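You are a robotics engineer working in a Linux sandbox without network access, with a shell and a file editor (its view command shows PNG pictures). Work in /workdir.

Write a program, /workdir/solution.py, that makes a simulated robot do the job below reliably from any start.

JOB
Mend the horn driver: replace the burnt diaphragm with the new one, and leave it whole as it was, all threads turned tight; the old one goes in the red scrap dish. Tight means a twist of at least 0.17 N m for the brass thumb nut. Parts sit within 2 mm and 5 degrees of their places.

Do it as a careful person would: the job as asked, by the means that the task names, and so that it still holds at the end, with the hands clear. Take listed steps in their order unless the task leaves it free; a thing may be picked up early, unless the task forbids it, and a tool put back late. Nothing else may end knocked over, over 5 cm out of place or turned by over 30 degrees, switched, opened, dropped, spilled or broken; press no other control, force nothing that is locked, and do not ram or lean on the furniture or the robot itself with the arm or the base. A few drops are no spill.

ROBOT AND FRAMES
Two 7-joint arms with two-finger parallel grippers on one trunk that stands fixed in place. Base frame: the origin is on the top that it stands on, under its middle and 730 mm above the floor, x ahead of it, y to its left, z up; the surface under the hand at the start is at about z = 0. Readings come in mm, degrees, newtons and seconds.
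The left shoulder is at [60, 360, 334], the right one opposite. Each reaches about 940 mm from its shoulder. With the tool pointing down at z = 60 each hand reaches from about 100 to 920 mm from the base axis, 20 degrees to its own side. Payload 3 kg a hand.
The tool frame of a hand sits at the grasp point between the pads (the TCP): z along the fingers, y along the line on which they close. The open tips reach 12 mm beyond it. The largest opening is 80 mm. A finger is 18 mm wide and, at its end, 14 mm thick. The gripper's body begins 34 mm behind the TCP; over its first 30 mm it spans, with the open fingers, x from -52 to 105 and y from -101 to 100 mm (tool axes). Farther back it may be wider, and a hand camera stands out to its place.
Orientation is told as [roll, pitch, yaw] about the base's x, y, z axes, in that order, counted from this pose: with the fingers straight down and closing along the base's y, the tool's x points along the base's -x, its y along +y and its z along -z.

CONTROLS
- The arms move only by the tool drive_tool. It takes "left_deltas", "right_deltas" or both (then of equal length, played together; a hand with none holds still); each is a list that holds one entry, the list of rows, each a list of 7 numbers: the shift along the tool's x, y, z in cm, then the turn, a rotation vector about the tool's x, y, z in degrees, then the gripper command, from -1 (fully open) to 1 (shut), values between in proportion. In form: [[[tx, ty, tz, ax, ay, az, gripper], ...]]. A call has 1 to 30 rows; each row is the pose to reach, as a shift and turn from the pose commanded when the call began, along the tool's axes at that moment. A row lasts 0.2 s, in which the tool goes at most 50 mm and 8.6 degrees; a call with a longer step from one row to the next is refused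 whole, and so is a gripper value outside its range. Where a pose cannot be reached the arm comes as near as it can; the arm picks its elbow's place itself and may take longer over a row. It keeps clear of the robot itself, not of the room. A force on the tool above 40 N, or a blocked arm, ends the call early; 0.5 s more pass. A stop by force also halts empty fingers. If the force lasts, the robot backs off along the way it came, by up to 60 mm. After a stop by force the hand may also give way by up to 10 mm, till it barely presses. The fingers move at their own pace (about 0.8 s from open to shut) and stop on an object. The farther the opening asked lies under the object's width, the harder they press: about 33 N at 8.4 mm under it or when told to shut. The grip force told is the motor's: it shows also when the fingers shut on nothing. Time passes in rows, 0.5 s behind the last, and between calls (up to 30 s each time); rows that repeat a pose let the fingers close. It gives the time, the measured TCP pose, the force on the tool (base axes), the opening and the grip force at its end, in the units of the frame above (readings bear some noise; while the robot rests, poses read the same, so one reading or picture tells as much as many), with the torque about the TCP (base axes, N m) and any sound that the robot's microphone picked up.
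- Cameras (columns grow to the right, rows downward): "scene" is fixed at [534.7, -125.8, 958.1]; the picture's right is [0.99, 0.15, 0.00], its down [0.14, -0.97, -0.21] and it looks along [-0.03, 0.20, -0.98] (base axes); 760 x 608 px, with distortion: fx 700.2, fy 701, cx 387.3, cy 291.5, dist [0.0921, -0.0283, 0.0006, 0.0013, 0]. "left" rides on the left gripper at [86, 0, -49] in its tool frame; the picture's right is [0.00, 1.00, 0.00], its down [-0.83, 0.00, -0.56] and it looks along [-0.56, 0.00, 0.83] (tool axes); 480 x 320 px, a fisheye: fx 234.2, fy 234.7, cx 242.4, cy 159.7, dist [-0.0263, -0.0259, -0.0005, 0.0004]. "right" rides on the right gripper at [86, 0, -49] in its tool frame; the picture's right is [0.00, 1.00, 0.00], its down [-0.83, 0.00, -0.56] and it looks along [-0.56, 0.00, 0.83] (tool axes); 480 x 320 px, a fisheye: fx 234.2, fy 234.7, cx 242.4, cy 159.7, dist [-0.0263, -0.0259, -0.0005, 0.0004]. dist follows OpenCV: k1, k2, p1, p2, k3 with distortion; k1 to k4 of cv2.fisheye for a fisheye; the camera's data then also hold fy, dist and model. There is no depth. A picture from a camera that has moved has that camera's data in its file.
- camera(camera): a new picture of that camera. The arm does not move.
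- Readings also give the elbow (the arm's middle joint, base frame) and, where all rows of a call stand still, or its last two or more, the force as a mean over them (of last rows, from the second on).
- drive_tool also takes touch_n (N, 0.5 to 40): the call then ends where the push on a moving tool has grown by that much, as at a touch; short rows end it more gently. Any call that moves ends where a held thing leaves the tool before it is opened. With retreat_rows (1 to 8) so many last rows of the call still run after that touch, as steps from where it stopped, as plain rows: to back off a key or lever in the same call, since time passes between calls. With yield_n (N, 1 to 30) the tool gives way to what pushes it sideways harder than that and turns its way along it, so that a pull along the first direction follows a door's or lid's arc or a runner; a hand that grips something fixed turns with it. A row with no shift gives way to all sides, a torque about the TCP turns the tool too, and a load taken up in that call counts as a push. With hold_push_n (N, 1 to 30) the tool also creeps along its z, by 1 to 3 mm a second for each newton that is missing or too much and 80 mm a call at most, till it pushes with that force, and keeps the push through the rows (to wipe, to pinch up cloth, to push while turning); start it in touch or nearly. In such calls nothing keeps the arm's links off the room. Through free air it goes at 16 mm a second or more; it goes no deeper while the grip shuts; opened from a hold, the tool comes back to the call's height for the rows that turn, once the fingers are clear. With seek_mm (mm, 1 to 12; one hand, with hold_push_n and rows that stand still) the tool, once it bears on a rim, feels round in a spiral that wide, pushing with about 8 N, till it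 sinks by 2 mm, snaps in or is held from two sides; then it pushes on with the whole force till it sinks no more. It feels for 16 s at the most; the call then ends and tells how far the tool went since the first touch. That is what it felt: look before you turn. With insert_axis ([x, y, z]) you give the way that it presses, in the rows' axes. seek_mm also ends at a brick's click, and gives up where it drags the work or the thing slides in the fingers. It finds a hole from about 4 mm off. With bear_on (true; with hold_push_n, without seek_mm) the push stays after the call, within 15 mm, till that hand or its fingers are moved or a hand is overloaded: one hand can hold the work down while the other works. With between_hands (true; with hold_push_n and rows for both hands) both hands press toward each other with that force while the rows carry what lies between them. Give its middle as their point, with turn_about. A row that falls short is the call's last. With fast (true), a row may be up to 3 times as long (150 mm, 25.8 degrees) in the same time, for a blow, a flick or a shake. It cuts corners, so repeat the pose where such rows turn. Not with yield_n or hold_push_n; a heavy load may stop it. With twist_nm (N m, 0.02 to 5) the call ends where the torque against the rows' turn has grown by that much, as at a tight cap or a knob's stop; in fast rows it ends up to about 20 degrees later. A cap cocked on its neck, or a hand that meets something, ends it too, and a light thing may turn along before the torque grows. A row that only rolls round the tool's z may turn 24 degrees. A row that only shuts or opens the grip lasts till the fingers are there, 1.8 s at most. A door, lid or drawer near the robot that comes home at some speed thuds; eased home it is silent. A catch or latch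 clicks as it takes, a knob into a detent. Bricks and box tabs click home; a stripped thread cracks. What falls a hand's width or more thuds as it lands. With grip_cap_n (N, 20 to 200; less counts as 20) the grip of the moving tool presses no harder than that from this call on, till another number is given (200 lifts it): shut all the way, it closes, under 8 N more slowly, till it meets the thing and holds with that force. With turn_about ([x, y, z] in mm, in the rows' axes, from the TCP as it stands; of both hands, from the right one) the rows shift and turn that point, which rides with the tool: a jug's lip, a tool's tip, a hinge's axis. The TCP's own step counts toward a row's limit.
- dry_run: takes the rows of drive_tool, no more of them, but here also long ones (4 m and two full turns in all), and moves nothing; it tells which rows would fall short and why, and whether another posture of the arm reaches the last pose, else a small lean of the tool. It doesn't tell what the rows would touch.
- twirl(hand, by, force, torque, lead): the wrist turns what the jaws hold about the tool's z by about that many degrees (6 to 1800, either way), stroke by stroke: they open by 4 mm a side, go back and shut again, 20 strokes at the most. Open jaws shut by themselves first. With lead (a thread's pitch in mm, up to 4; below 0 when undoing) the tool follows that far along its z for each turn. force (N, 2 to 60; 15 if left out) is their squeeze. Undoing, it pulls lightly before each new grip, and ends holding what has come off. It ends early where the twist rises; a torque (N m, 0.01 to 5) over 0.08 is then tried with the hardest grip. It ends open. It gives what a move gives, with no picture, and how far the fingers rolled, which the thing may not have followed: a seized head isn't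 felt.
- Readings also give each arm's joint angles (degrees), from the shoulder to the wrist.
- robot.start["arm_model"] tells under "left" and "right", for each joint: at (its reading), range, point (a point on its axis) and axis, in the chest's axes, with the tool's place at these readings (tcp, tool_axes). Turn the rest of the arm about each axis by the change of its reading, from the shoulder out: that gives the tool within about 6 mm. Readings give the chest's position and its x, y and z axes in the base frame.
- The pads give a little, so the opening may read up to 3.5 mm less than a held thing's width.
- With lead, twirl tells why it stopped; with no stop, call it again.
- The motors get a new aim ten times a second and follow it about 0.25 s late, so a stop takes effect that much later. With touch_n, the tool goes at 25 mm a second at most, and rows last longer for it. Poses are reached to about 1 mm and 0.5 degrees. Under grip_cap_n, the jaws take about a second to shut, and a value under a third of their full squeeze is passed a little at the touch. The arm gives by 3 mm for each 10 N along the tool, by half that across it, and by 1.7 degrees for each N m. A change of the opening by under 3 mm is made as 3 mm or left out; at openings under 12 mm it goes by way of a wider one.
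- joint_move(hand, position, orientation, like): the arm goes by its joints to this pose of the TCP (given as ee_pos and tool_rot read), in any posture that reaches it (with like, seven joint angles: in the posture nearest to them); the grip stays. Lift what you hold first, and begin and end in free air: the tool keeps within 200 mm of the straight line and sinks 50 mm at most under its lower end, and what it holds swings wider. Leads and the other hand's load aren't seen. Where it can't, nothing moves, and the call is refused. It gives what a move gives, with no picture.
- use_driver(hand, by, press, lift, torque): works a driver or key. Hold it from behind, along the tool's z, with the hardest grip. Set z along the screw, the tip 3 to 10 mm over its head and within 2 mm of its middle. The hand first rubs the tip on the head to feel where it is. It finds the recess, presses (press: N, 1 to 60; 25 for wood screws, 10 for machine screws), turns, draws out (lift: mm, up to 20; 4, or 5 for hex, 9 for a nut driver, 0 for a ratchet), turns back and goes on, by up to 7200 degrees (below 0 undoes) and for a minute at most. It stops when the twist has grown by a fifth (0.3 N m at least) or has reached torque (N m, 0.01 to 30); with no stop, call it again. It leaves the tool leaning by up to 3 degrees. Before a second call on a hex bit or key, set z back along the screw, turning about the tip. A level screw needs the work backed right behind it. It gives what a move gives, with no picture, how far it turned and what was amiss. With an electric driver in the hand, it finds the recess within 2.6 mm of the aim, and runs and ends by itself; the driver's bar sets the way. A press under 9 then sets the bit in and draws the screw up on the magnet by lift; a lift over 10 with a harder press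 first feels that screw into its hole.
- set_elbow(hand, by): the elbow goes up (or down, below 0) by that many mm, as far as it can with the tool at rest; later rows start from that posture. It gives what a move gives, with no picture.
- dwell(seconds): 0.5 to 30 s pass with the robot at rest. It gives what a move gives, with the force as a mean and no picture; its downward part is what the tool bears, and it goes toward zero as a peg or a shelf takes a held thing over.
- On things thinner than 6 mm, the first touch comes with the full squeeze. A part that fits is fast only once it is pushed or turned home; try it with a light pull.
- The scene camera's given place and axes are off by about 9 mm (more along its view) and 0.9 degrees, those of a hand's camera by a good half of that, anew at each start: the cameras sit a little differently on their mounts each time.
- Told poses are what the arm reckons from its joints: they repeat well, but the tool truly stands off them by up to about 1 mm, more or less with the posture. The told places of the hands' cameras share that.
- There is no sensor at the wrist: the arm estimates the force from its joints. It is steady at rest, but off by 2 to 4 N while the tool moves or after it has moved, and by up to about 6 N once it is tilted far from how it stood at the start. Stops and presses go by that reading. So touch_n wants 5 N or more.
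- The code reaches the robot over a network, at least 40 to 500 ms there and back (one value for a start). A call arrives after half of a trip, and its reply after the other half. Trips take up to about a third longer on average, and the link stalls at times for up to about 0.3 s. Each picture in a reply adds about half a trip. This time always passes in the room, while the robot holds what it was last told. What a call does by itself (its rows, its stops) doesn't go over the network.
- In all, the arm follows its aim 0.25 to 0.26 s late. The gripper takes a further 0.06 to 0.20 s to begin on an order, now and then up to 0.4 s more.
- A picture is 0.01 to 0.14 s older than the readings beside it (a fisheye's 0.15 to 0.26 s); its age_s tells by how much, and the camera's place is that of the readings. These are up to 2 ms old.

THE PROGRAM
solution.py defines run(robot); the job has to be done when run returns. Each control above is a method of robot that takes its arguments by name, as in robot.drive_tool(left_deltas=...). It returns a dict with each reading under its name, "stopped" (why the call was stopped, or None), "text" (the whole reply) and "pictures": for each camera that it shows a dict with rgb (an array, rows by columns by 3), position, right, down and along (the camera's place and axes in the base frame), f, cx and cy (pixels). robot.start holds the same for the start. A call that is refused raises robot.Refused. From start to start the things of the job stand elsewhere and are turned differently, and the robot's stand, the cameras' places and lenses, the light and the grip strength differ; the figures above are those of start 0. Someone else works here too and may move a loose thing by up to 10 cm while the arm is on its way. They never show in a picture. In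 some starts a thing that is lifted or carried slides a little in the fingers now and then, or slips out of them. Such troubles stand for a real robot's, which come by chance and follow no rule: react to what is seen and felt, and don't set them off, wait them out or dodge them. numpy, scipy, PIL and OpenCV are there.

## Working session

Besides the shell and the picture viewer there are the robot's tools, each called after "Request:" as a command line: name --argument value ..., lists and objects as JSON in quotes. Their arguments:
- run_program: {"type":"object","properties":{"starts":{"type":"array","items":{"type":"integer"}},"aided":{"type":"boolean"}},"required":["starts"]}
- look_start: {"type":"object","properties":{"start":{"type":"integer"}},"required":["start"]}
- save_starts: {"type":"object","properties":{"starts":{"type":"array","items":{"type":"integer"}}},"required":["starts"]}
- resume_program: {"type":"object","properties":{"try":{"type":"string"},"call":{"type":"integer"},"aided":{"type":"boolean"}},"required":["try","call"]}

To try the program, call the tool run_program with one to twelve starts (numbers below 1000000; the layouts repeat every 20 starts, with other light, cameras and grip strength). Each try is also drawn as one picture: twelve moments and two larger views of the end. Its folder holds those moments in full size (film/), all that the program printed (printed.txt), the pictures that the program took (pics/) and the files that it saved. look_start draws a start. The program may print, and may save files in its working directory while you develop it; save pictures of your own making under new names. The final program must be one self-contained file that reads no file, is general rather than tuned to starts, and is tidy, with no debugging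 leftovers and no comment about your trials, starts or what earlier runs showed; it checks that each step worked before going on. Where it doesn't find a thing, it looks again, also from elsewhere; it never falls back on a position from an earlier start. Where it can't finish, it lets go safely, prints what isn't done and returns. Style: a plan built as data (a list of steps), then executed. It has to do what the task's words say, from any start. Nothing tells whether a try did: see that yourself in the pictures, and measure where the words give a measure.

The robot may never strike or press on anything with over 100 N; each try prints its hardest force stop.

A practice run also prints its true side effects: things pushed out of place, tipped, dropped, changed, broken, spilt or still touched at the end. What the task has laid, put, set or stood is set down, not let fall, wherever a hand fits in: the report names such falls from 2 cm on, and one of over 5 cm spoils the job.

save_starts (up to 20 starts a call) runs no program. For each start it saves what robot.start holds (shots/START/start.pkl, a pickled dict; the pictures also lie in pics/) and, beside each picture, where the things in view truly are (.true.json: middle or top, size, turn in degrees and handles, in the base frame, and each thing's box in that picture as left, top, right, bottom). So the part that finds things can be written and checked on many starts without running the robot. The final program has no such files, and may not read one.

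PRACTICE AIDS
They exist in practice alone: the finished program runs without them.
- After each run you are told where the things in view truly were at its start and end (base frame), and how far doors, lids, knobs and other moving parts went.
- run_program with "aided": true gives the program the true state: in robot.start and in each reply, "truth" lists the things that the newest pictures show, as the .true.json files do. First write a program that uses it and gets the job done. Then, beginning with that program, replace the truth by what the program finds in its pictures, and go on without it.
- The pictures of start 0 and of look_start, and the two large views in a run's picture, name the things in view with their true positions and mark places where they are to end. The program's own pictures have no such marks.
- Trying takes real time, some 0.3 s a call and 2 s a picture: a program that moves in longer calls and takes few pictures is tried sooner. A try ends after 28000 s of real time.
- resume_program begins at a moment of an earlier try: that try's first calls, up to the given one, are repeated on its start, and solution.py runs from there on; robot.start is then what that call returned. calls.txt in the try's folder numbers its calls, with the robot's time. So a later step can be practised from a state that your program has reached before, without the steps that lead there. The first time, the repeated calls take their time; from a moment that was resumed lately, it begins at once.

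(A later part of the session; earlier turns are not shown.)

Request:
run_program --starts '[32,33,34,35,36,37,38,39,40,42]' --aided true

```text
start 32: the program ran to its end; ended at 439 s after 184 calls; force stops 0; side effects: none; picture: runs/011_start32/film.png
truly, at the start (base frame, mm): new diaphragm middle [593.0, 3.0, 13.0], turned 78.0 degrees; driver cover middle [417.0, 7.0, 67.0], turned 45.0 degrees; brass thumb nut middle [390.0, -21.0, 86.0], turned 45.0 degrees; brass thumb nut middle [445.0, 35.0, 86.0], turned 45.0 degrees; red scrap dish top [510.0, 149.0, 13.0], turned 129.0 degrees; horn driver magnet middle [417.0, 7.0, 51.0], turned 45.0 degrees; red scrap dish middle [510.0, 149.0, 20.0], turned 129.0 degrees; driver repair board middle [421.0, 4.0, 8.0], turned 45.0 degrees; horn driver leaflet middle [221.0, 213.0, 133.0], turned 36.0 degrees
truly, at the end (base frame, mm): new diaphragm middle [596.0, 9.0, 13.0], turned 87.0 degrees; felt pad middle [416.0, 7.0, 69.0], turned 45.0 degrees; driver cover middle [639.0, -20.0, 12.0], turned 43.0 degrees; brass thumb nut middle [369.0, -165.0, 16.0], turned -61.0 degrees; brass thumb nut middle [399.0, -139.0, 16.0], turned -62.0 degrees; burnt diaphragm middle [416.0, 7.0, 58.0], turned 45.0 degrees; red scrap dish top [509.0, 149.0, 13.0], turned 129.0 degrees; horn driver magnet middle [416.0, 7.0, 51.0], turned 45.0 degrees; red scrap dish middle [509.0, 149.0, 20.0], turned 129.0 degrees; driver repair board middle [420.0, 4.0, 8.0], turned 45.0 degrees; orange cloth middle [491.0, 519.0, 19.0], its own corners [[582.0, 476.0, 1.0], [563.0, 558.0, 1.0], [447.0, 513.0, 23.0], [507.0, 464.0, 1.0]], 22% lying open
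park cover: there is no bare place for the cover
park cover: there is no bare place for the cover
park cover: there is no bare place for the cover
park cover: there is no bare place for the cover
park cover: there is no bare place for the cover
Not done: park cover, park felt pad, scrap burnt diaphragm, seat new diaphragm, seat felt pad, seat cover, seat near nut, tighten near nut, seat far nut, tighten far nut, inspect burnt diaphragm

start 33: the program ran to its end; ended at 419 s after 183 calls; force stops 0; side effects: none; picture: runs/011_start33/film.png
truly, at the start (base frame, mm): new diaphragm middle [551.0, 25.0, 18.0], turned 90.0 degrees; driver cover middle [417.0, 7.0, 67.0], turned 45.0 degrees; brass thumb nut middle [390.0, -21.0, 86.0], turned 45.0 degrees; brass thumb nut middle [445.0, 35.0, 86.0], turned 45.0 degrees; red scrap dish top [575.0, 158.0, 13.0], turned 45.0 degrees; horn driver magnet middle [417.0, 7.0, 51.0], turned 45.0 degrees; driver repair board middle [421.0, 3.0, 8.0], turned 45.0 degrees; red scrap dish middle [575.0, 158.0, 20.0], turned 45.0 degrees; orange cloth middle [492.0, 518.0, 19.0], its own corners [[582.0, 475.0, 1.0], [563.0, 558.0, 1.0], [448.0, 513.0, 23.0], [507.0, 464.0, 1.0]], 22% lying open
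truly, at the end (base frame, mm): new diaphragm middle [549.0, 26.0, 18.0], turned 91.0 degrees; felt pad middle [416.0, 8.0, 69.0], turned 45.0 degrees; driver cover middle [627.0, -17.0, 12.0], turned 45.0 degrees; brass thumb nut middle [371.0, -165.0, 16.0], turned -58.0 degrees; brass thumb nut middle [404.0, -139.0, 16.0], turned -57.0 degrees; burnt diaphragm middle [416.0, 8.0, 58.0], turned 45.0 degrees; red scrap dish top [573.0, 159.0, 13.0], turned 45.0 degrees; red scrap dish middle [573.0, 159.0, 20.0], turned 45.0 degrees; horn driver magnet middle [416.0, 8.0, 51.0], turned 45.0 degrees; driver repair board middle [419.0, 4.0, 8.0], turned 45.0 degrees; orange cloth middle [492.0, 518.0, 19.0], its own corners [[582.0, 475.0, 1.0], [563.0, 558.0, 1.0], [448.0, 513.0, 23.0], [507.0, 464.0, 1.0]], 22% lying open
park cover: there is no bare place for the cover
park cover: there is no bare place for the cover
park cover: there is no bare place for the cover
park cover: there is no bare place for the cover
park cover: there is no bare place for the cover
Not done: park cover, park felt pad, scrap burnt diaphragm, seat new diaphragm, seat felt pad, seat cover, seat near nut, tighten near nut, seat far nut, tighten far nut, inspect burnt diaphragm

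start 34: the program ran to its end; ended at 1181 s after 498 calls; force stops 0; side effects: none; picture: runs/011_start34/film.png
truly, at the start (base frame, mm): new diaphragm middle [628.0, 64.0, 18.0], turned 144.0 degrees; driver cover middle [417.0, 7.0, 67.0], turned 45.0 degrees; brass thumb nut middle [390.0, -21.0, 86.0], turned 45.0 degrees; brass thumb nut middle [445.0, 35.0, 86.0], turned 45.0 degrees; red scrap dish top [492.0, 151.0, 13.0], turned 77.0 degrees; orange cloth middle [492.0, 518.0, 19.0], its own corners [[582.0, 475.0, 1.0], [563.0, 558.0, 1.0], [448.0, 513.0, 23.0], [507.0, 464.0, 1.0]], 22% lying open; horn driver magnet middle [417.0, 7.0, 51.0], turned 45.0 degrees; driver repair board middle [421.0, 3.0, 8.0], turned 45.0 degrees; red scrap dish middle [492.0, 151.0, 20.0], turned 77.0 degrees; horn driver leaflet middle [270.0, 279.0, 133.0], turned 50.0 degrees
truly, at the end (base frame, mm): new diaphragm middle [417.0, 6.0, 58.0], turned 143.0 degrees; driver cover middle [417.0, 6.0, 67.0], turned 44.0 degrees; brass thumb nut middle [389.0, -21.0, 86.0], turned -86.0 degrees; brass thumb nut middle [444.0, 34.0, 86.0], turned -107.0 degrees; burnt diaphragm middle [493.0, 145.0, 22.0], turned 77.0 degrees; red scrap dish top [492.0, 150.0, 13.0], turned 77.0 degrees; horn driver magnet middle [417.0, 6.0, 51.0], turned 44.0 degrees; driver repair board middle [420.0, 3.0, 8.0], turned 45.0 degrees; red scrap dish middle [492.0, 150.0, 20.0], turned 77.0 degrees; horn driver leaflet middle [270.0, 279.0, 133.0], turned 50.0 degrees; orange cloth middle [492.0, 518.0, 19.0], its own corners [[582.0, 475.0, 1.0], [563.0, 558.0, 1.0], [448.0, 513.0, 23.0], [507.0, 464.0, 1.0]], 22% lying open
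The horn driver is mended.

start 35: the program ran to its end; ended at 771 s after 337 calls; force stops 0; side effects: none; picture: runs/011_start35/film.png
truly, at the start (base frame, mm): new diaphragm middle [637.0, 49.0, 13.0], turned 77.0 degrees; driver cover middle [417.0, 7.0, 67.0], turned 45.0 degrees; brass thumb nut middle [390.0, -21.0, 86.0], turned 45.0 degrees; brass thumb nut middle [445.0, 35.0, 86.0], turned 45.0 degrees; red scrap dish top [511.0, 152.0, 13.0], turned -143.0 degrees; red scrap dish middle [511.0, 152.0, 20.0], turned -143.0 degrees; orange cloth middle [491.0, 519.0, 19.0], its own corners [[582.0, 476.0, 1.0], [563.0, 558.0, 1.0], [447.0, 513.0, 23.0], [507.0, 464.0, 1.0]], 22% lying open; horn driver leaflet middle [238.0, 261.0, 133.0], turned 36.0 degrees; horn driver magnet middle [417.0, 7.0, 51.0], turned 45.0 degrees; driver repair board middle [421.0, 4.0, 8.0], turned 45.0 degrees
truly, at the end (base frame, mm): new diaphragm middle [637.0, 48.0, 13.0], turned 76.0 degrees; felt pad middle [353.0, -100.0, 15.0], turned 52.0 degrees; driver cover middle [287.0, -53.0, 21.0], turned 45.0 degrees; brass thumb nut middle [371.0, -165.0, 16.0], turned -68.0 degrees; brass thumb nut middle [402.0, -138.0, 16.0], turned -128.0 degrees; burnt diaphragm middle [508.0, 151.0, 22.0], turned 38.0 degrees; red scrap dish top [512.0, 152.0, 13.0], turned -143.0 degrees; red scrap dish middle [512.0, 152.0, 20.0], turned -143.0 degrees; horn driver magnet middle [418.0, 8.0, 51.0], turned 45.0 degrees; driver repair board middle [421.0, 4.0, 8.0], turned 45.0 degrees; orange cloth middle [491.0, 519.0, 19.0], its own corners [[582.0, 476.0, 1.0], [563.0, 558.0, 1.0], [447.0, 513.0, 23.0], [507.0, 464.0, 1.0]], 22% lying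 open; horn driver leaflet middle [238.0, 261.0, 133.0], turned 36.0 degrees
park far nut: the far nut slipped out of the fingers
seat new diaphragm: the new diaphragm was not found
seat new diaphragm: the new diaphragm was not found
seat new diaphragm: the new diaphragm was not found
seat new diaphragm: the new diaphragm was not found
seat new diaphragm: the new diaphragm was not found
Not done: seat new diaphragm, seat felt pad, seat cover, seat near nut, tighten near nut, seat far nut, tighten far nut, inspect burnt diaphragm

start 36: the program ran to its end; ended at 972 s after 418 calls; force stops 0; side effects: none; picture: runs/011_start36/film.png
truly, at the start (base frame, mm): new diaphragm middle [642.0, 51.0, 13.0], turned 108.0 degrees; driver cover middle [417.0, 7.0, 67.0], turned 45.0 degrees; brass thumb nut middle [390.0, -21.0, 86.0], turned 45.0 degrees; brass thumb nut middle [445.0, 35.0, 86.0], turned 45.0 degrees; red scrap dish top [542.0, 146.0, 13.0], turned -69.0 degrees; horn driver magnet middle [417.0, 7.0, 51.0], turned 45.0 degrees; red scrap dish middle [542.0, 146.0, 20.0], turned -69.0 degrees; orange cloth middle [491.0, 519.0, 19.0], its own corners [[582.0, 476.0, 1.0], [563.0, 558.0, 1.0], [447.0, 513.0, 23.0], [507.0, 464.0, 1.0]], 22% lying open; driver repair board middle [421.0, 4.0, 8.0], turned 45.0 degrees; horn driver leaflet middle [260.0, 248.0, 133.0], turned 57.0 degrees
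truly, at the end (base frame, mm): new diaphragm middle [418.0, 4.0, 58.0], turned -162.0 degrees; driver cover middle [419.0, 4.0, 67.0], turned 45.0 degrees; brass thumb nut middle [390.0, -23.0, 86.0], turned -86.0 degrees; brass thumb nut middle [446.0, 32.0, 86.0], turned -100.0 degrees; burnt diaphragm middle [542.0, 144.0, 22.0], turned 111.0 degrees; red scrap dish top [542.0, 144.0, 13.0], turned -69.0 degrees; horn driver magnet middle [418.0, 4.0, 51.0], turned 45.0 degrees; driver repair board middle [422.0, 1.0, 8.0], turned 45.0 degrees; red scrap dish middle [542.0, 144.0, 20.0], turned -69.0 degrees; horn driver leaflet middle [260.0, 248.0, 133.0], turned 57.0 degrees; orange cloth middle [491.0, 519.0, 19.0], its own corners [[582.0, 476.0, 1.0], [563.0, 558.0, 1.0], [447.0, 513.0, 23.0], [507.0, 464.0, 1.0]], 22% lying open
park far nut: the far nut slipped out of the fingers
The horn driver is mended.

start 37: the program ran to its end; ended at 963 s after 440 calls; force stops 0; side effects: none; picture: runs/011_start37/film.png
truly, at the start (base frame, mm): new diaphragm middle [641.0, 51.0, 13.0], turned -118.0 degrees; driver cover middle [417.0, 7.0, 67.0], turned 45.0 degrees; brass thumb nut middle [390.0, -21.0, 86.0], turned 45.0 degrees; brass thumb nut middle [445.0, 35.0, 86.0], turned 45.0 degrees; red scrap dish top [575.0, 158.0, 13.0], turned 45.0 degrees; red scrap dish middle [575.0, 158.0, 20.0], turned 45.0 degrees; orange cloth middle [491.0, 519.0, 19.0], its own corners [[582.0, 476.0, 1.0], [563.0, 558.0, 1.0], [447.0, 513.0, 23.0], [507.0, 464.0, 1.0]], 22% lying open; horn driver magnet middle [417.0, 7.0, 51.0], turned 45.0 degrees; driver repair board middle [421.0, 4.0, 8.0], turned 45.0 degrees; horn driver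 leaflet middle [224.0, 227.0, 133.0], turned 47.0 degrees
truly, at the end (base frame, mm): new diaphragm middle [417.0, 8.0, 58.0], turned -28.0 degrees; driver cover middle [418.0, 7.0, 67.0], turned 45.0 degrees; brass thumb nut middle [390.0, -20.0, 86.0], turned -75.0 degrees; brass thumb nut middle [445.0, 35.0, 86.0], turned -78.0 degrees; burnt diaphragm middle [576.0, 158.0, 22.0], turned 44.0 degrees; red scrap dish top [575.0, 158.0, 13.0], turned 45.0 degrees; horn driver magnet middle [417.0, 8.0, 51.0], turned 44.0 degrees; driver repair board middle [421.0, 4.0, 8.0], turned 45.0 degrees; red scrap dish middle [575.0, 158.0, 20.0], turned 45.0 degrees; horn driver leaflet middle [224.0, 227.0, 133.0], turned 47.0 degrees; orange cloth middle [491.0, 519.0, 19.0], its own corners [[582.0, 476.0, 1.0], [563.0, 558.0, 1.0], [447.0, 513.0, 23.0], [507.0, 464.0, 1.0]], 22% lying open
The horn driver is mended.

start 38: the program ran to its end; ended at 1122 s after 502 calls; force stops 0; side effects: none; picture: runs/011_start38/film.png
truly, at the start (base frame, mm): new diaphragm middle [541.0, 60.0, 19.0], turned 45.0 degrees; driver cover middle [417.0, 7.0, 67.0], turned 45.0 degrees; brass thumb nut middle [390.0, -21.0, 86.0], turned 45.0 degrees; brass thumb nut middle [445.0, 35.0, 86.0], turned 45.0 degrees; red scrap dish top [575.0, 158.0, 13.0], turned 45.0 degrees; red scrap dish middle [575.0, 158.0, 20.0], turned 45.0 degrees; horn driver leaflet middle [277.0, 283.0, 133.0], turned 57.0 degrees; horn driver magnet middle [417.0, 7.0, 51.0], turned 45.0 degrees; driver repair board middle [421.0, 3.0, 8.0], turned 45.0 degrees; orange cloth middle [492.0, 518.0, 19.0], its own corners [[582.0, 475.0, 1.0], [563.0, 558.0, 1.0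], [448.0, 513.0, 23.0], [507.0, 464.0, 1.0]], 22% lying open
truly, at the end (base frame, mm): new diaphragm middle [420.0, 6.0, 58.0], turned -88.0 degrees; driver cover middle [419.0, 7.0, 67.0], turned 45.0 degrees; brass thumb nut middle [391.0, -21.0, 86.0], turned -77.0 degrees; brass thumb nut middle [447.0, 34.0, 86.0], turned -80.0 degrees; burnt diaphragm middle [577.0, 156.0, 22.0], turned 45.0 degrees; red scrap dish top [577.0, 157.0, 13.0], turned 45.0 degrees; horn driver magnet middle [419.0, 6.0, 51.0], turned 45.0 degrees; driver repair board middle [422.0, 3.0, 8.0], turned 45.0 degrees; red scrap dish middle [577.0, 157.0, 20.0], turned 45.0 degrees; horn driver leaflet middle [277.0, 283.0, 133.0], turned 57.0 degrees; orange cloth middle [492.0, 518.0, 19.0], its own corners [[582.0, 475.0, 1.0], [563.0, 558.0, 1.0], [448.0, 513.0, 23.0], [507.0, 464.0, 1.0]], 22% lying open
park cover: the cover slipped out of the fingers
seat felt pad: the felt pad does not sit in its place
seat felt pad: the felt pad slipped out of the fingers
seat near nut: the near nut slipped out of the fingers
The horn driver is mended.

start 39: the program ran to its end; ended at 1040 s after 424 calls; force stops 0; side effects: none; picture: runs/011_start39/film.png
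truly, at the start (base frame, mm): new diaphragm middle [573.0, 20.0, 18.0], turned 124.0 degrees; driver cover middle [417.0, 7.0, 67.0], turned 45.0 degrees; brass thumb nut middle [390.0, -21.0, 86.0], turned 45.0 degrees; brass thumb nut middle [445.0, 35.0, 86.0], turned 45.0 degrees; red scrap dish top [575.0, 158.0, 13.0], turned 45.0 degrees; red scrap dish middle [575.0, 158.0, 20.0], turned 45.0 degrees; orange cloth middle [492.0, 518.0, 19.0], its own corners [[582.0, 475.0, 1.0], [563.0, 558.0, 1.0], [448.0, 513.0, 23.0], [507.0, 464.0, 1.0]], 22% lying open; horn driver leaflet middle [238.0, 233.0, 133.0], turned 61.0 degrees; horn driver magnet middle [417.0, 7.0, 51.0], turned 45.0 degrees
truly, at the end (base frame, mm): new diaphragm middle [416.0, 7.0, 58.0], turned 80.0 degrees; driver cover middle [417.0, 7.0, 67.0], turned 45.0 degrees; brass thumb nut middle [389.0, -21.0, 86.0], turned -81.0 degrees; brass thumb nut middle [444.0, 34.0, 86.0], turned -89.0 degrees; burnt diaphragm middle [575.0, 159.0, 22.0], turned 45.0 degrees; red scrap dish top [575.0, 157.0, 13.0], turned 45.0 degrees; horn driver magnet middle [416.0, 7.0, 51.0], turned 45.0 degrees; driver repair board middle [420.0, 3.0, 8.0], turned 45.0 degrees; horn driver leaflet middle [238.0, 233.0, 133.0], turned 61.0 degrees; red scrap dish middle [575.0, 157.0, 20.0], turned 45.0 degrees; orange cloth middle [492.0, 518.0, 19.0], its own corners [[582.0, 475.0, 1.0], [563.0, 558.0, 1.0], [448.0, 513.0, 23.0], [507.0, 464.0, 1.0]], 22% lying open
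park felt pad: the fingers did not get hold of the felt pad
The horn driver is mended.

start 40: the program ran to its end; ended at 876 s after 386 calls; force stops 1, the hardest at 40 N; side effects: none; picture: runs/011_start40/film.png
truly, at the start (base frame, mm): new diaphragm middle [563.0, 27.0, 18.0], turned -121.0 degrees; driver cover middle [417.0, 7.0, 67.0], turned 45.0 degrees; brass thumb nut middle [390.0, -21.0, 86.0], turned 45.0 degrees; brass thumb nut middle [445.0, 35.0, 86.0], turned 45.0 degrees; red scrap dish top [575.0, 158.0, 13.0], turned 45.0 degrees; red scrap dish middle [575.0, 158.0, 20.0], turned 45.0 degrees; orange cloth middle [491.0, 519.0, 19.0], its own corners [[582.0, 476.0, 1.0], [563.0, 558.0, 1.0], [447.0, 513.0, 23.0], [507.0, 464.0, 1.0]], 22% lying open; horn driver leaflet middle [292.0, 289.0, 133.0], turned 41.0 degrees
truly, at the end (base frame, mm): new diaphragm middle [418.0, 9.0, 58.0], turned 133.0 degrees; driver cover middle [419.0, 8.0, 67.0], turned 45.0 degrees; brass thumb nut middle [390.0, -19.0, 86.0], turned -77.0 degrees; brass thumb nut middle [446.0, 36.0, 86.0], turned -77.0 degrees; burnt diaphragm middle [573.0, 160.0, 22.0], turned 45.0 degrees; red scrap dish top [576.0, 159.0, 13.0], turned 45.0 degrees; horn driver magnet middle [418.0, 8.0, 51.0], turned 45.0 degrees; driver repair board middle [421.0, 5.0, 8.0], turned 45.0 degrees; red scrap dish middle [576.0, 159.0, 20.0], turned 45.0 degrees; horn driver leaflet middle [292.0, 289.0, 133.0], turned 41.0 degrees; orange cloth middle [491.0, 519.0, 19.0], its own corners [[582.0, 476.0, 1.0], [563.0, 558.0, 1.0], [447.0, 513.0, 23.0], [507.0, 464.0, 1.0]], 22% lying open
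The horn driver is mended.

start 42: the program ran to its end; ended at 1084 s after 442 calls; force stops 0; side effects: none; picture: runs/011_start42/film.png
truly, at the start (base frame, mm): new diaphragm middle [633.0, 48.0, 14.0], turned -173.0 degrees; driver cover middle [417.0, 7.0, 67.0], turned 45.0 degrees; brass thumb nut middle [390.0, -21.0, 86.0], turned 45.0 degrees; brass thumb nut middle [445.0, 35.0, 86.0], turned 45.0 degrees; red scrap dish top [575.0, 158.0, 13.0], turned 45.0 degrees; horn driver magnet middle [417.0, 7.0, 51.0], turned 45.0 degrees; driver repair board middle [421.0, 3.0, 8.0], turned 45.0 degrees; horn driver leaflet middle [296.0, 298.0, 133.0], turned 34.0 degrees; red scrap dish middle [575.0, 158.0, 20.0], turned 45.0 degrees; orange cloth middle [492.0, 518.0, 19.0], its own corners [[582.0, 475.0, 1.0], [563.0, 558.0, 1.0], [448.0, 513.0, 23.0], [507.0, 464.0, 1.0]], 22% lying open
truly, at the end (base frame, mm): new diaphragm middle [418.0, 8.0, 58.0], turned -90.0 degrees; driver cover middle [418.0, 8.0, 67.0], turned 45.0 degrees; brass thumb nut middle [391.0, -19.0, 86.0], turned -82.0 degrees; brass thumb nut middle [446.0, 36.0, 86.0], turned -97.0 degrees; burnt diaphragm middle [575.0, 156.0, 22.0], turned 45.0 degrees; red scrap dish top [576.0, 158.0, 13.0], turned 45.0 degrees; horn driver magnet middle [418.0, 8.0, 51.0], turned 45.0 degrees; driver repair board middle [422.0, 4.0, 8.0], turned 45.0 degrees; red scrap dish middle [576.0, 158.0, 20.0], turned 45.0 degrees; horn driver leaflet middle [296.0, 298.0, 133.0], turned 34.0 degrees; orange cloth middle [492.0, 518.0, 19.0], its own corners [[582.0, 475.0, 1.0], [563.0, 558.0, 1.0], [448.0, 513.0, 23.0], [507.0, 464.0, 1.0]], 22% lying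 open
park cover: there is no bare place for the cover
seat felt pad: the felt pad is stuck
The horn driver is mended.
```

```bash
cd /workdir; ls; ls runs | tail -30; wc -l dev/p1_vision.py dev/p2_job.py dev/rec.py
```

```text
__pycache__
dev
pics
runs
shots
solution.py
start0
005_start5
005_start7
005_start9
006_start1
006_start14
006_start9
008_start20
008_start21
008_start22
008_start23
008_start24
008_start25
008_start26
008_start27
008_start28
008_start29
008_start30
008_start31
009_start20
010_start20
011_start32
011_start33
011_start34
011_start35
011_start36
011_start37
011_start38
011_start39
011_start40
011_start42
  562 dev/p1_vision.py
  680 dev/p2_job.py
   87 dev/rec.py
 1329 total
```

```bash
cd /workdir; cat dev/p1_vision.py
```

```text
"""Replace the burnt diaphragm of the horn driver, working with the right hand.

Lengths are in mm, angles in degrees. A pose is [x, y, z, yaw, lean_x, lean_y]:
a place, a turn about the upright axis, then a lean (a rotation vector about the
base's x and y). A part's pose is that of the middle of its foot; the hand's is
that of its grasp point, with x ahead (away from its camera), y along the jaws
and z up.
"""
from dataclasses import dataclass, replace

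import cv2
import numpy as np
from scipy.optimize import least_squares
from scipy.spatial.transform import Rotation

X, Y, Z, YAW, LEAN_X, LEAN_Y = range(6)
TOOL_AXES = np.diag([-1.0, 1.0, -1.0])


class Trouble(Exception):
    """Something did not go as planned; the step may be tried again."""


# ---------------------------------------------------------------- geometry

def axes_of(pose):
    lean = Rotation.from_rotvec([pose[LEAN_X], pose[LEAN_Y], 0], degrees=True)
    return (lean * Rotation.from_euler("z", pose[YAW], degrees=True)).as_matrix()


def to_base(pose, points):
    return np.asarray(points, float) @ axes_of(pose).T + pose[:3]


def to_local(pose, points):
    return (np.asarray(points, float) - pose[:3]) @ axes_of(pose)


def pose_of(place, axes):
    up = axes[:, Z]
    side = np.hypot(up[X], up[Y]) + 1e-9
    lean = np.array([-up[Y], up[X], 0]) * np.degrees(np.arctan2(side, up[Z])) / side
    level = Rotation.from_rotvec(-lean, degrees=True).as_matrix() @ axes
    return np.r_[place, np.degrees(np.arctan2(level[Y, X], level[X, X])), lean[:2]]


def seen_from(frame, pose):
    """The pose in the frame of another."""
    return pose_of(to_local(frame, pose[:3]), axes_of(frame).T @ axes_of(pose))


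def carried(frame, pose):
    """The pose in the base frame of a thing that has the given one in another frame."""
    result = pose_of(to_base(frame, pose[:3]), axes_of(frame) @ axes_of(pose))
    return turned_to(result, nearest_turn(result[YAW], frame[YAW] + pose[YAW], 360))


def upright(place, z, yaw):
    return np.array([place[X], place[Y], z, yaw, 0.0, 0.0])


def shifted(pose, x=0.0, y=0.0, z=0.0):
    """The pose moved along its own axes."""
    return np.r_[to_base(pose, [x, y, z]), pose[3:]]


def raised(pose, z):
    return np.r_[pose[:2], z, pose[3:]]


def pitched(pose, angle):
    """The pose leant about its own y."""
    return carried(pose, np.array([0, 0, 0, 0, 0, angle], float))


def turned_to(pose, yaw):
    return np.r_[pose[:3], yaw, pose[4:]]


def apart(a, b):
    return np.hypot(a[X] - b[X], a[Y] - b[Y])


def tilt_of(pose):
    return np.hypot(pose[LEAN_X], pose[LEAN_Y])


def nearest_turn(yaw, wanted, period):
    return wanted + (yaw - wanted + period / 2) % period - period / 2


def grid_around(place, radius, step):
    ticks = np.arange(-radius, radius + step / 2, step)
    return np.stack(np.meshgrid(place[X] + ticks, place[Y] + ticks), -1)


def at_height(grid, z):
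    return np.concatenate([grid, np.broadcast_to(z, grid.shape[:-1])[..., None]], -1)


def disc(radius, z, inner=0.0, step=2.0):
    grid = grid_around((0, 0), radius, step)
    distance = np.linalg.norm(grid, axis=-1)
    return at_height(grid[(distance >= inner) & (distance <= radius)], z)


# ---------------------------------------------------------------- the things

# A colour is told by three tones: log(R/G), log(G/B) and log brightness.
MAT_TONES = np.array([-0.05, 0.32, 4.5])
WOOD_OVER_MAT = np.array([0.35, 0.20, 0.37])
GREY_TONES = np.array([-0.135, -0.25])
# The span of each tone for each material, counted from the board's wood.
MATERIALS = {
    "wood": ((-0.08, 0.08), (-0.12, 0.15), (-1.0, 1.0)),
    "mat": ((-0.60, -0.26), (-0.45, -0.05), (-1.5, 1.0)),
    "brass": ((-0.10, 0.35), (0.28, 2.00), (-2.0, 1.0)),
    "ring": ((0.40, 1.00), (-0.04, 0.45), (-1.5, 1.0)),
    "dish": ((0.33, 1.30), (-0.50, -0.08), (-1.8, 1.0)),
    "felt": ((-0.21, -0.06), (-0.36, -0.14), (-0.6, 1.0)),
    "black": ((-0.28, 0.00), (-0.60, -0.17), (-3.0, -0.6)),
    "scorched": ((-0.40, 0.60), (-0.60, 0.40), (-4.0, -1.15)),
    "paper": ((-0.22, -0.04), (-0.40, -0.10), (-0.9, 1.0)),
    "grey": ((-0.26, -0.04), (-0.60, -0.15), (-3.0, 1.0)),
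}


@dataclass(frozen=True)
class Shape:
    """What a thing looks like, in its own frame."""
    patches: tuple      # rings of colour: material, z, inner and outer radius, weight
    rims: tuple = ()    # round edges: x, y, radius, z, side seen, channel, its sign inside
    solids: tuple = ()  # cylinders that hide edges: x, y, radius, bottom, top
    period: float = 0   # the turn after which it looks the same; 0 if it is round
    least: float = 0.4  # the colour score from which a place is worth a closer look

    @property
    def core(self):
        return replace(self, rims=tuple(rim for rim in self.rims if rim[:2] == (0, 0)), period=0)


@dataclass(frozen=True)
class Kind:
    """A loose part: its looks, how it is held and where it sits in the driver."""
    shape: Shape
    radius: float
    height: float
    grip_z: float        # the grasp point over its foot
    seat_z: float        # its foot over the table when it rests in the driver
    entry_z: float       # its foot where it first meets the driver
    squash: float = 0.0  # how far a soft part is pinched

    @property
    def solids(self):
        return self.shape.solids or ((0, 0, self.radius, 0, self.height),)


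BOARD_TOP, BOARD_HALF, BOARD_MIDDLE = 9.0, (275.0, 110.0), (0.0, -5.0)
DISH_FLOOR, DISH_RIM, DISH_HALF = 13.0, 31.0, (47.5, 65.0)
PLATE_TOP, COVER_TOP, STUD_TOP, STUD_X = 55.0, 79.0, 92.0, 39.0
BASE_TOP, BASE_HALF, LEAFLET_TOP = 17.0, 52.0, 265.0
THREAD_PITCH, THREAD_TURNS = 1.0, 6.0
STUDS = (-STUD_X, STUD_X)

MAGNET = Shape(
    patches=(("grey", PLATE_TOP, 25, 44, 0.5), ("wood", BOARD_TOP, 85, 100, 0.5)),
    rims=((0, 0, 48.1, 54.7, "all", "pale", 1),
          *((x, y, 2.75, 17.5, "all", "light", 1) for x in (-44, 44) for y in (-44, 44))),
    solids=((0, 0, 48, 17, PLATE_TOP), (0, 0, 27, PLATE_TOP, COVER_TOP),
            *((x, 0, 9, PLATE_TOP, COVER_TOP) for x in STUDS),
            *((x, 0, 12, COVER_TOP, 93) for x in STUDS)),
    period=90, least=0.65)
WHOLE_DRIVER = replace(
    MAGNET, period=180,
    rims=(*MAGNET.rims, (0, 0, 26.85, 78.7, "far", "light", -1),
          *((x, 0, 12.2, 93, "far", "yellow", 1) for x in STUDS),
          *((x, 0, 3.25, 93, "all", "light", -1) for x in STUDS)))
DISH = Shape(patches=(("dish", 22, 26, 42, 1.0), ("dish", 22, 88, 98, -1.0)), least=0.5)

NUT = Kind(
    Shape(patches=(("brass", 10, 4, 11, 1.0), ("brass", 10, 19, 25, -1.0)),
          rims=((0, 0, 12.15, 14, "far", "yellow", 1), (0, 0, 3.15, 14, "all", "light", -1),
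                (0, 0, 12.0, 3, "near", "yellow", 1)), least=0.3),
    radius=12.2, height=14, grip_z=14,
    seat_z=COVER_TOP + THREAD_PITCH * THREAD_TURNS, entry_z=STUD_TOP)
COVER = Kind(
    Shape(patches=(("black", 18, 0, 24, 1.0), ("black", 18, 36, 50, -1.0)),
          rims=((0, 0, 26.8, 24, "far", "light", -1), (0, 0, 26.8, 0, "near", "light", -1),
                *((x, 0, 8.85, 24, "far", "light", -1) for x in STUDS),
                *((x, 0, 8.85, 0, "near", "light", -1) for x in STUDS),
                *((x, 0, 3.2, 24, "all", "light", -1) for x in STUDS)),
          solids=((0, 0, 26.8, 0, 24.6),
                  *((x * k, 0, r, 0, 24.6) for x in STUDS for k, r in ((1, 8.8), (0.75, 8.5)))),
          period=180),
    radius=26.8, height=24, grip_z=18, seat_z=PLATE_TOP, entry_z=STUD_TOP)
PAD = Kind(
    Shape(patches=(("felt", 9, 0, 17, 1.0), ("felt", 9, 26, 32, -0.6)),
          rims=((0, 0, 20.1, 12, "far", "pale", 1), (0, 0, 20.1, 3.5, "near", "pale", 1))),
    radius=20.1, height=12, grip_z=15.5, seat_z=63, entry_z=66, squash=10)
DIAPHRAGM = Kind(
    Shape(patches=(("ring", 13, 13, 21, 1.0), ("ring", 13, 29, 35, -1.0)),
          rims=((0, 0, 22, 17, "far", "warm", 1), (0, 0, 21.5, 6, "near", "warm", 1),
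                (0, 0, 15.4, 17, "all", None, 1)), least=0.3),
    radius=22, height=17, grip_z=18.5, seat_z=49, entry_z=PLATE_TOP)

# The hand: how far its tips reach, and the edge of a tip as its camera sees it.
TIP_REACH = 12.0
FINGER_HALF, FINGER_THICK, TIP_EDGE_Z = 9.0, 14.0, -8.9
BODY_X, BODY_HALF, BODY_Z = (-105.0, 52.0), 101.0, 34.0


# ---------------------------------------------------------------- seeing

def sample(image, pixels):
    pixels = pixels.astype(np.float32)
    return cv2.remap(image, pixels[..., 0], pixels[..., 1], cv2.INTER_LINEAR,
                     borderMode=cv2.BORDER_REPLICATE)


class Camera:
    """What has been learnt about a camera: its true seat, and the green mat's colour in it."""

    def __init__(self):
        self.mount = np.zeros(6)
        self.mat = MAT_TONES

    def balance(self, tones):
        """The tones counted from those of the board's wood."""
        some = tones[::3, ::3].reshape(-1, 3)
        for width in (0.15, 0.10, 0.07):
            alike = np.linalg.norm(some[:, :2] - self.mat[:2], axis=1) < width
            if alike.mean() > 0.03:
                self.mat = np.median(some[alike], axis=0)
        return (tones - self.mat - WOOD_OVER_MAT).astype(np.float32)


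class View:
    """One picture; for the hand's camera, with the hand's pose, opening and load (kind, pose)."""

    def __init__(self, picture, camera, hand=None, opening=0.0, load=None):
        self.picture, self.camera = picture, camera
        self.hand, self.opening, self.load = hand, opening, load
        axes = np.array([picture["right"], picture["down"], picture["along"]], float).T
        self.axes = Rotation.from_matrix(axes).as_matrix()
        self.rgb = cv2.GaussianBlur(picture["rgb"].astype(np.float32), (0, 0), 0.6)
        red, green, blue = np.log(self.rgb + 5).transpose(2, 0, 1)
        light = np.log(self.rgb.mean(2) + 5)
        self.tones = camera.balance(np.dstack([red - green, green - blue, light]))
        tint = np.linalg.norm(self.tones[..., :2] - GREY_TONES, axis=2).astype(np.float32)
        self.channels = {"yellow": green - blue, "warm": red - blue, "light": light,
                         "tint": tint, "pale": light - 4 * tint}

    def frame(self):
        mount = self.camera.mount
        turn = Rotation.from_rotvec(mount[3:], degrees=True).as_matrix()
        return self.picture["position"] + self.axes @ mount[:3], self.axes @ turn

    def project(self, points):
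        eye, axes = self.frame()
        x, y, z = np.moveaxis((points - eye) @ axes, -1, 0)
        picture, k = self.picture, self.picture["dist"]
        if picture["model"] == "fisheye":
            side = np.hypot(x, y) + 1e-9
            angle = np.arctan2(side, z)
            gain = angle * np.polyval([k[3], k[2], k[1], k[0], 1], angle ** 2) / side
        else:
            gain = np.polyval([k[4], k[1], k[0], 1], np.minimum((x * x + y * y) / z ** 2, 1)) / z
        return np.stack([picture["cx"] + picture["f"] * gain * x,
                         picture["cy"] + picture["fy"] * gain * y], -1)

    def sees(self, points):
        """Which points lie in the picture and are not behind the fingers or their load."""
        height, width = self.rgb.shape[:2]
        pixels = self.project(points)
        seen = np.all((pixels > 3) & (pixels < (width - 4, height - 4)), -1)
        if self.hand is None:
            return seen
        seen &= np.linalg.norm(pixels - (width / 2, height / 2), axis=-1) < 0.47 * width
        eye = to_local(self.hand, self.frame()[0])
        rays = to_local(self.hand, points) - eye

        def crossing(x):
            share = (x - eye[X]) / np.maximum(rays[..., X], 1e-6)
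            return share < 1, eye[Y] + share * rays[..., Y], eye[Z] + share * rays[..., Z]

        for x in (-FINGER_HALF, FINGER_HALF):
            behind, y, z = crossing(x)
            seen &= ~(behind & (z > TIP_EDGE_Z - 2) & (np.abs(y) > self.opening / 2 - 1))
        seen &= crossing(0.0)[2] < 18
        if self.load is not None:
            kind, pose = self.load
            local, eye = to_local(pose, points).reshape(-1, 3), to_local(pose, self.frame()[0])
            for x, y, radius, bottom, top in kind.solids:
                seen &= ~blocked(local, eye, (x, y, radius + 2, bottom - 7, top)).reshape(seen.shape)
        return seen

    def share_of(self, material, points):
        """How much each point of a grid looks like the material, from 0 to 1."""
        tones = sample(self.tones, self.project(points))
        low, high = np.array(MATERIALS[material]).T
        inside = np.minimum(tones - low, high - tones) / (0.06, 0.08, 0.3)
        return (np.clip(inside + 0.5, 0, 1).prod(-1) * self.sees(points)).astype(np.float32)


def spots(views, shape, place, radius, levels):
    """Poses near the place where the colours suit a thing with its foot at one of the levels."""
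    step = 2.0 if radius < 250 else 3.0
    grid = grid_around(place, radius + max(patch[3] for patch in shape.patches), step)
    scores = np.zeros((len(levels), *grid.shape[:2]), np.float32)
    for material, z, inner, outer, weight in shape.patches:
        distance = np.linalg.norm(grid_around((0, 0), step * np.ceil(outer / step), step), axis=-1)
        ring = ((distance >= inner) & (distance <= outer)).astype(np.float32)
        for score, level in zip(scores, levels):
            share = np.mean([view.share_of(material, at_height(grid, level + z))
                             for view in views], axis=0)
            score += weight * cv2.filter2D(share, -1, ring / ring.sum())
    scores[:, np.linalg.norm(grid - place[:2], axis=-1) > radius] = 0
    found = []
    while scores.max() > shape.least and len(found) < 5:
        layer, row, column = np.unravel_index(scores.argmax(), scores.shape)
        found.append(upright(grid[row, column], levels[layer], place[YAW]))
        scores[:, np.linalg.norm(grid - grid[row, column], axis=-1) < 2 * shape.patches[0][3]] = 0
    return found


def coloured(views, pose, material, z, inner, outer):
    """How much a ring at that height of a thing looks like the material, where it is in sight."""
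    points = to_base(pose, disc(outer, z, inner))[None]
    seen = max(sum(view.sees(points).sum() for view in views), points.shape[1] / 4)
    return sum(view.share_of(material, points).sum() for view in views) / seen


def outline(shape, eye):
    """Points on the rims in sight from the eye, their outward normals and their rims' numbers."""
    points, normals, numbers = [], [], []
    for number, (x, y, radius, z, side, _, _) in enumerate(shape.rims):
        angles = np.linspace(0, 2 * np.pi, int(np.clip(2.5 * radius, 20, 90)), endpoint=False)
        normal = np.stack([np.cos(angles), np.sin(angles), 0 * angles], 1)
        point = np.array([x, y, z]) + radius * normal
        near = ((eye - point) * normal).sum(1) > 0
        keep = {"near": near, "far": ~near, "all": near | ~near}[side]
        beside = point + (0, 0, 1) if side == "all" else point + 0.8 * normal
        for solid in shape.solids:
            keep = keep & ~blocked(beside, eye, solid)
        points.append(point[keep])
        normals.append(normal[keep])
        numbers.append(np.full(keep.sum(), number))
    return np.concatenate(points), np.concatenate(normals), np.concatenate(numbers)


def blocked(points, eye, solid):
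    x, y, radius, bottom, top = solid
    rays, start = eye - points, points[:, :2] - (x, y)
    low, high = (np.clip((z - points[:, Z]) / rays[:, Z], 0, 1) for z in (bottom, top))
    closest = -(start * rays[:, :2]).sum(1) / ((rays[:, :2] ** 2).sum(1) + 1e-9)
    passing = start + np.clip(closest, low, high)[:, None] * rays[:, :2]
    return (np.linalg.norm(passing, axis=1) < radius) & (points[:, Z] < top - 0.5)


class Edges:
    """The edges that a picture shows within reach (in pixels) of where model points should be."""

    def __init__(self, view, pose, points, tangents, normals, cues, reach):
        self.view, self.points = view, points
        pixels = view.project(to_base(pose, points))
        along = view.project(to_base(pose, points + 0.1 * tangents)) - pixels
        along /= np.linalg.norm(along, axis=1)[:, None] + 1e-12
        across = along[:, ::-1] * (1, -1)
        outward = view.project(to_base(pose, points + 0.1 * normals)) - pixels
        across *= np.sign((outward * across).sum(1))[:, None]
        steps = np.arange(-reach - 3, reach + 3.25, 0.5)
        lines = pixels[:, None] + across[:, None] * steps[:, None]

        def profile(image, rows):
            return sum(sample(image, lines[rows] + k * along[rows, None]) for k in (-1, 0, 1)) / 3

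        every = np.arange(len(points))
        slope = np.linalg.norm(np.gradient(profile(view.rgb, every), 0.5, axis=1), axis=2)
        contrast = slope / 60
        for name, image in view.channels.items():
            rows = [row for row in every if cues[row][0] == name]
            if rows:
                values = profile(image, rows) * np.array([[cues[row][1]] for row in rows])
                contrast[rows, 2:-2] = values[:, :-4] - values[:, 4:]
        nearness = np.exp(-0.5 * (steps / (0.8 * reach)) ** 2) * (np.abs(steps) <= reach)
        best = np.clip((contrast * nearness).argmax(1), 6, len(steps) - 7)
        strength = contrast[every, best]
        window = np.arange(-2, 3)
        best = best + slope[every[:, None], best[:, None] + window].argmax(1) - 2
        peak = slope[every[:, None], best[:, None] + window]
        peak = peak - peak.min(1)[:, None] + 1e-6
        self.offsets = steps[best] + 0.5 * (peak @ window) / peak.sum(1)
        self.found, self.across = pixels + across * self.offsets[:, None], across
        self.weights = np.clip(strength / 0.15, 0, 1) * (strength > 0.05)

    def misfit(self, pose):
        gaps = self.view.project(to_base(pose, self.points)) - self.found
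        return (gaps * self.across).sum(1) * self.weights

    def hits(self, within):
        return (np.abs(self.offsets) < within) & (self.weights > 0)


def edges_of(views, shape, pose, reach, pinch=1.0):
    """The edges of a thing in each view that shows some of it; pinch narrows it along its y."""
    result = []
    for view in views:
        points, normals, numbers = outline(shape, to_local(pose, view.frame()[0]))
        tangents = np.cross((0, 0, 1), normals) * (1, pinch, 1)
        points = points * (1, pinch, 1)
        seen = view.sees(to_base(pose, points))
        if seen.any():
            cues = [shape.rims[number][5:] for number in numbers[seen]]
            result.append(
                Edges(view, pose, points[seen], tangents[seen], normals[seen], cues, reach))
    return result


def support(views, shape, pose, within=1.2, pinch=1.0):
    """The share of a thing's outline that shows where the pose puts it, in the poorest view."""
    edges = edges_of(views, shape, pose, within + 1, pinch)
    if len(edges) < len(views):
        return 0.0
    return min(each.hits(within).sum() / max(len(each.points), 30) for each in edges)


def solve(misfit, count, softness):
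    """The change of so many numbers that makes the misfit least, heeding outliers little."""
    return least_squares(lambda change: np.r_[misfit(change), 0.01 * change], np.zeros(count),
                         loss="cauchy", f_scale=softness, max_nfev=12).x


def changed(pose, free, change):
    pose = np.array(pose, float)
    pose[list(free)] += change
    return pose


def fit(views, shape, pose, free, reaches=(5, 3, 2)):
    """The pose that lays the thing's outline on the pictures; only the free numbers change."""
    for reach in reaches:
        edges = edges_of(views, shape, pose, reach)
        if edges:
            pose = changed(pose, free, solve(
                lambda change: np.concatenate(
                    [each.misfit(changed(pose, free, change)) for each in edges]),
                len(free), reach / 4))
    return pose


def fit_roughly(views, shape, pose, radius, rise):
    """The pose moved, by up to radius sideways and rise in height, to the strongest outline."""
    shifts = np.concatenate([disc(radius, z, step=1.5) for z in np.arange(-rise, rise + 1, 3.0)])
    scores = np.zeros(len(shifts))
    for view in views:
        points, normals, numbers = outline(shape, to_local(pose, view.frame()[0]))
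        for number, (*_, channel, sign) in enumerate(shape.rims):
            rows = np.flatnonzero((numbers == number) & view.sees(to_base(pose, points)))[::2]
            if channel and rows.size:
                inside, outside = (
                    sample(view.channels[channel], view.project(
                        to_base(pose, points[rows] + side * normals[rows]) + shifts[:, None]))
                    for side in (-1.3, 1.3))
                scores += np.tanh(sign * (inside - outside) / 0.15).sum(1)
    return np.r_[pose[:3] + shifts[scores.argmax()], pose[3:]]


def fit_middle(views, shape, pose, radius, rise):
    """Fit the place of a thing by the rims round its axis."""
    pose = fit_roughly(views, shape.core, pose, radius, rise)
    return fit(views, shape.core, pose, (X, Y, Z), (3, 2))


def fit_turn(views, shape, pose, radius, rise):
    """Fit a thing that is not round: first its middle, then its turn, then both."""
    pose = fit_middle(views, shape, pose, radius, rise)
    yaws = pose[YAW] + np.arange(-shape.period / 2, shape.period / 2, 3.0)
    pose[YAW] = max(yaws, key=lambda yaw: support(views, shape, turned_to(pose, yaw), 2.5))
    return fit(views, shape, pose, (X, Y, Z, YAW))


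def fit_lying(views, shape, pose):
    """Fit a loose part, which may lean any way; also tell how much of its outline shows."""
    free = (X, Y, Z, LEAN_X, LEAN_Y) + ((YAW,) if shape.period else ())
    leans = [pose[4:]] + [25 * np.array([np.cos(a), np.sin(a)]) for a in np.arange(6) * np.pi / 3]
    middle = to_base(pose, (0, 0, shape.patches[0][1]))
    best, best_support = pose, -1.0
    for lean in leans:
        guess = shifted(np.r_[middle, pose[YAW], lean], z=-shape.patches[0][1])
        guess = (fit_turn if shape.period else fit_roughly)(views, shape, guess, 10, 9)
        guess = fit(views, shape, guess, free)
        share = support(views, shape, guess)
        if share > best_support + 0.03:
            best, best_support = guess, share
        if best_support > 0.75:
            break
    return best, best_support


def tip_edges(view, reach):
    """The edges of both fingertips, which tie the camera to the hand."""
    points = np.array([(-FINGER_HALF, side * (view.opening / 2 + y), TIP_EDGE_Z)
                       for side in (-1, 1) for y in np.arange(3.0, 8.5, 0.5)])
    tangents, normals = (np.tile(axis, (len(points), 1)) for axis in ((0, 1, 0), (0, 0, -1)))
    return Edges(view, view.hand, points, tangents, normals, [("light", -1)] * len(points), reach)


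def calibrate(views, poses):
    """Learn the hand camera's seat from views of the whole driver, each with its own fit."""
    camera, pose, free = views[0].camera, poses[0], (X, Y, Z, YAW)
    for reach in (None, 5, 3, 2, 2):
        if reach is None:
            edges = [each for view, own in zip(views, poses)
                     for each in edges_of([view], WHOLE_DRIVER, own, 2)]
            tips = []
        else:
            edges = edges_of(views, WHOLE_DRIVER, pose, reach)
            tips = [tip_edges(view, 2 * reach) for view in views]
        mount = camera.mount

        def misfit(change):
            camera.mount = mount + change[4:]
            return np.concatenate([each.misfit(changed(pose, free, change[:4])) for each in edges]
                                  + [each.misfit(each.view.hand) for each in tips]
                                  + [0.05 * camera.mount, [0.3 * (pose[Z] + change[Z])]])

        change = solve(misfit, 10, (reach or 20) / 4)
        camera.mount, pose = mount + change[4:], changed(pose, free, change[:4])
    return pose


def dish_pose(view, place, level):
    """The dish as a whole red rectangle round the place, with y along its length; or None."""
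    step, radius = 2.0, 150.0
    grid = at_height(grid_around(place, radius, step), level + DISH_RIM - 3)
    red = (view.share_of("dish", grid) > 0.4).astype(np.uint8)
    red = cv2.morphologyEx(red, cv2.MORPH_OPEN, np.ones((3, 3)))
    contours, _ = cv2.findContours(red, cv2.RETR_EXTERNAL, cv2.CHAIN_APPROX_SIMPLE)
    if not contours:
        return None
    middle, size, angle = cv2.minAreaRect(max(contours, key=cv2.contourArea))
    if np.abs(np.sort(size) * step - 2 * np.array(DISH_HALF)).max() > 16:
        return None
    return upright(grid[0, 0, :2] + step * np.array(middle), level,
                   angle if size[0] < size[1] else angle + 90)


def tall_things(views, driver):
    """Points on what stands beside the board: the leaflet, which leans back from its foot."""
    step = 6.0
    grid = at_height(grid_around(driver, 450, step), driver[Z])
    paper = np.max([view.share_of("paper", grid) for view in views], axis=0) > 0.5
    paper = (paper & ~over_board(driver, grid, 25)).astype(np.uint8)
    paper = cv2.morphologyEx(paper, cv2.MORPH_OPEN, np.ones((3, 3)))
    paper = cv2.morphologyEx(paper, cv2.MORPH_CLOSE, np.ones((31, 31)))
    depth = step * cv2.distanceTransform(paper, cv2.DIST_L2, 3)
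    return at_height(grid[..., :2], np.minimum(2.5 * depth, LEAFLET_TOP))[depth > 0]


def over_board(driver, points, margin=0.0):
    inside = np.abs(to_local(driver, points)[..., :2] - BOARD_MIDDLE) - BOARD_HALF
    return inside.max(-1) < margin
```

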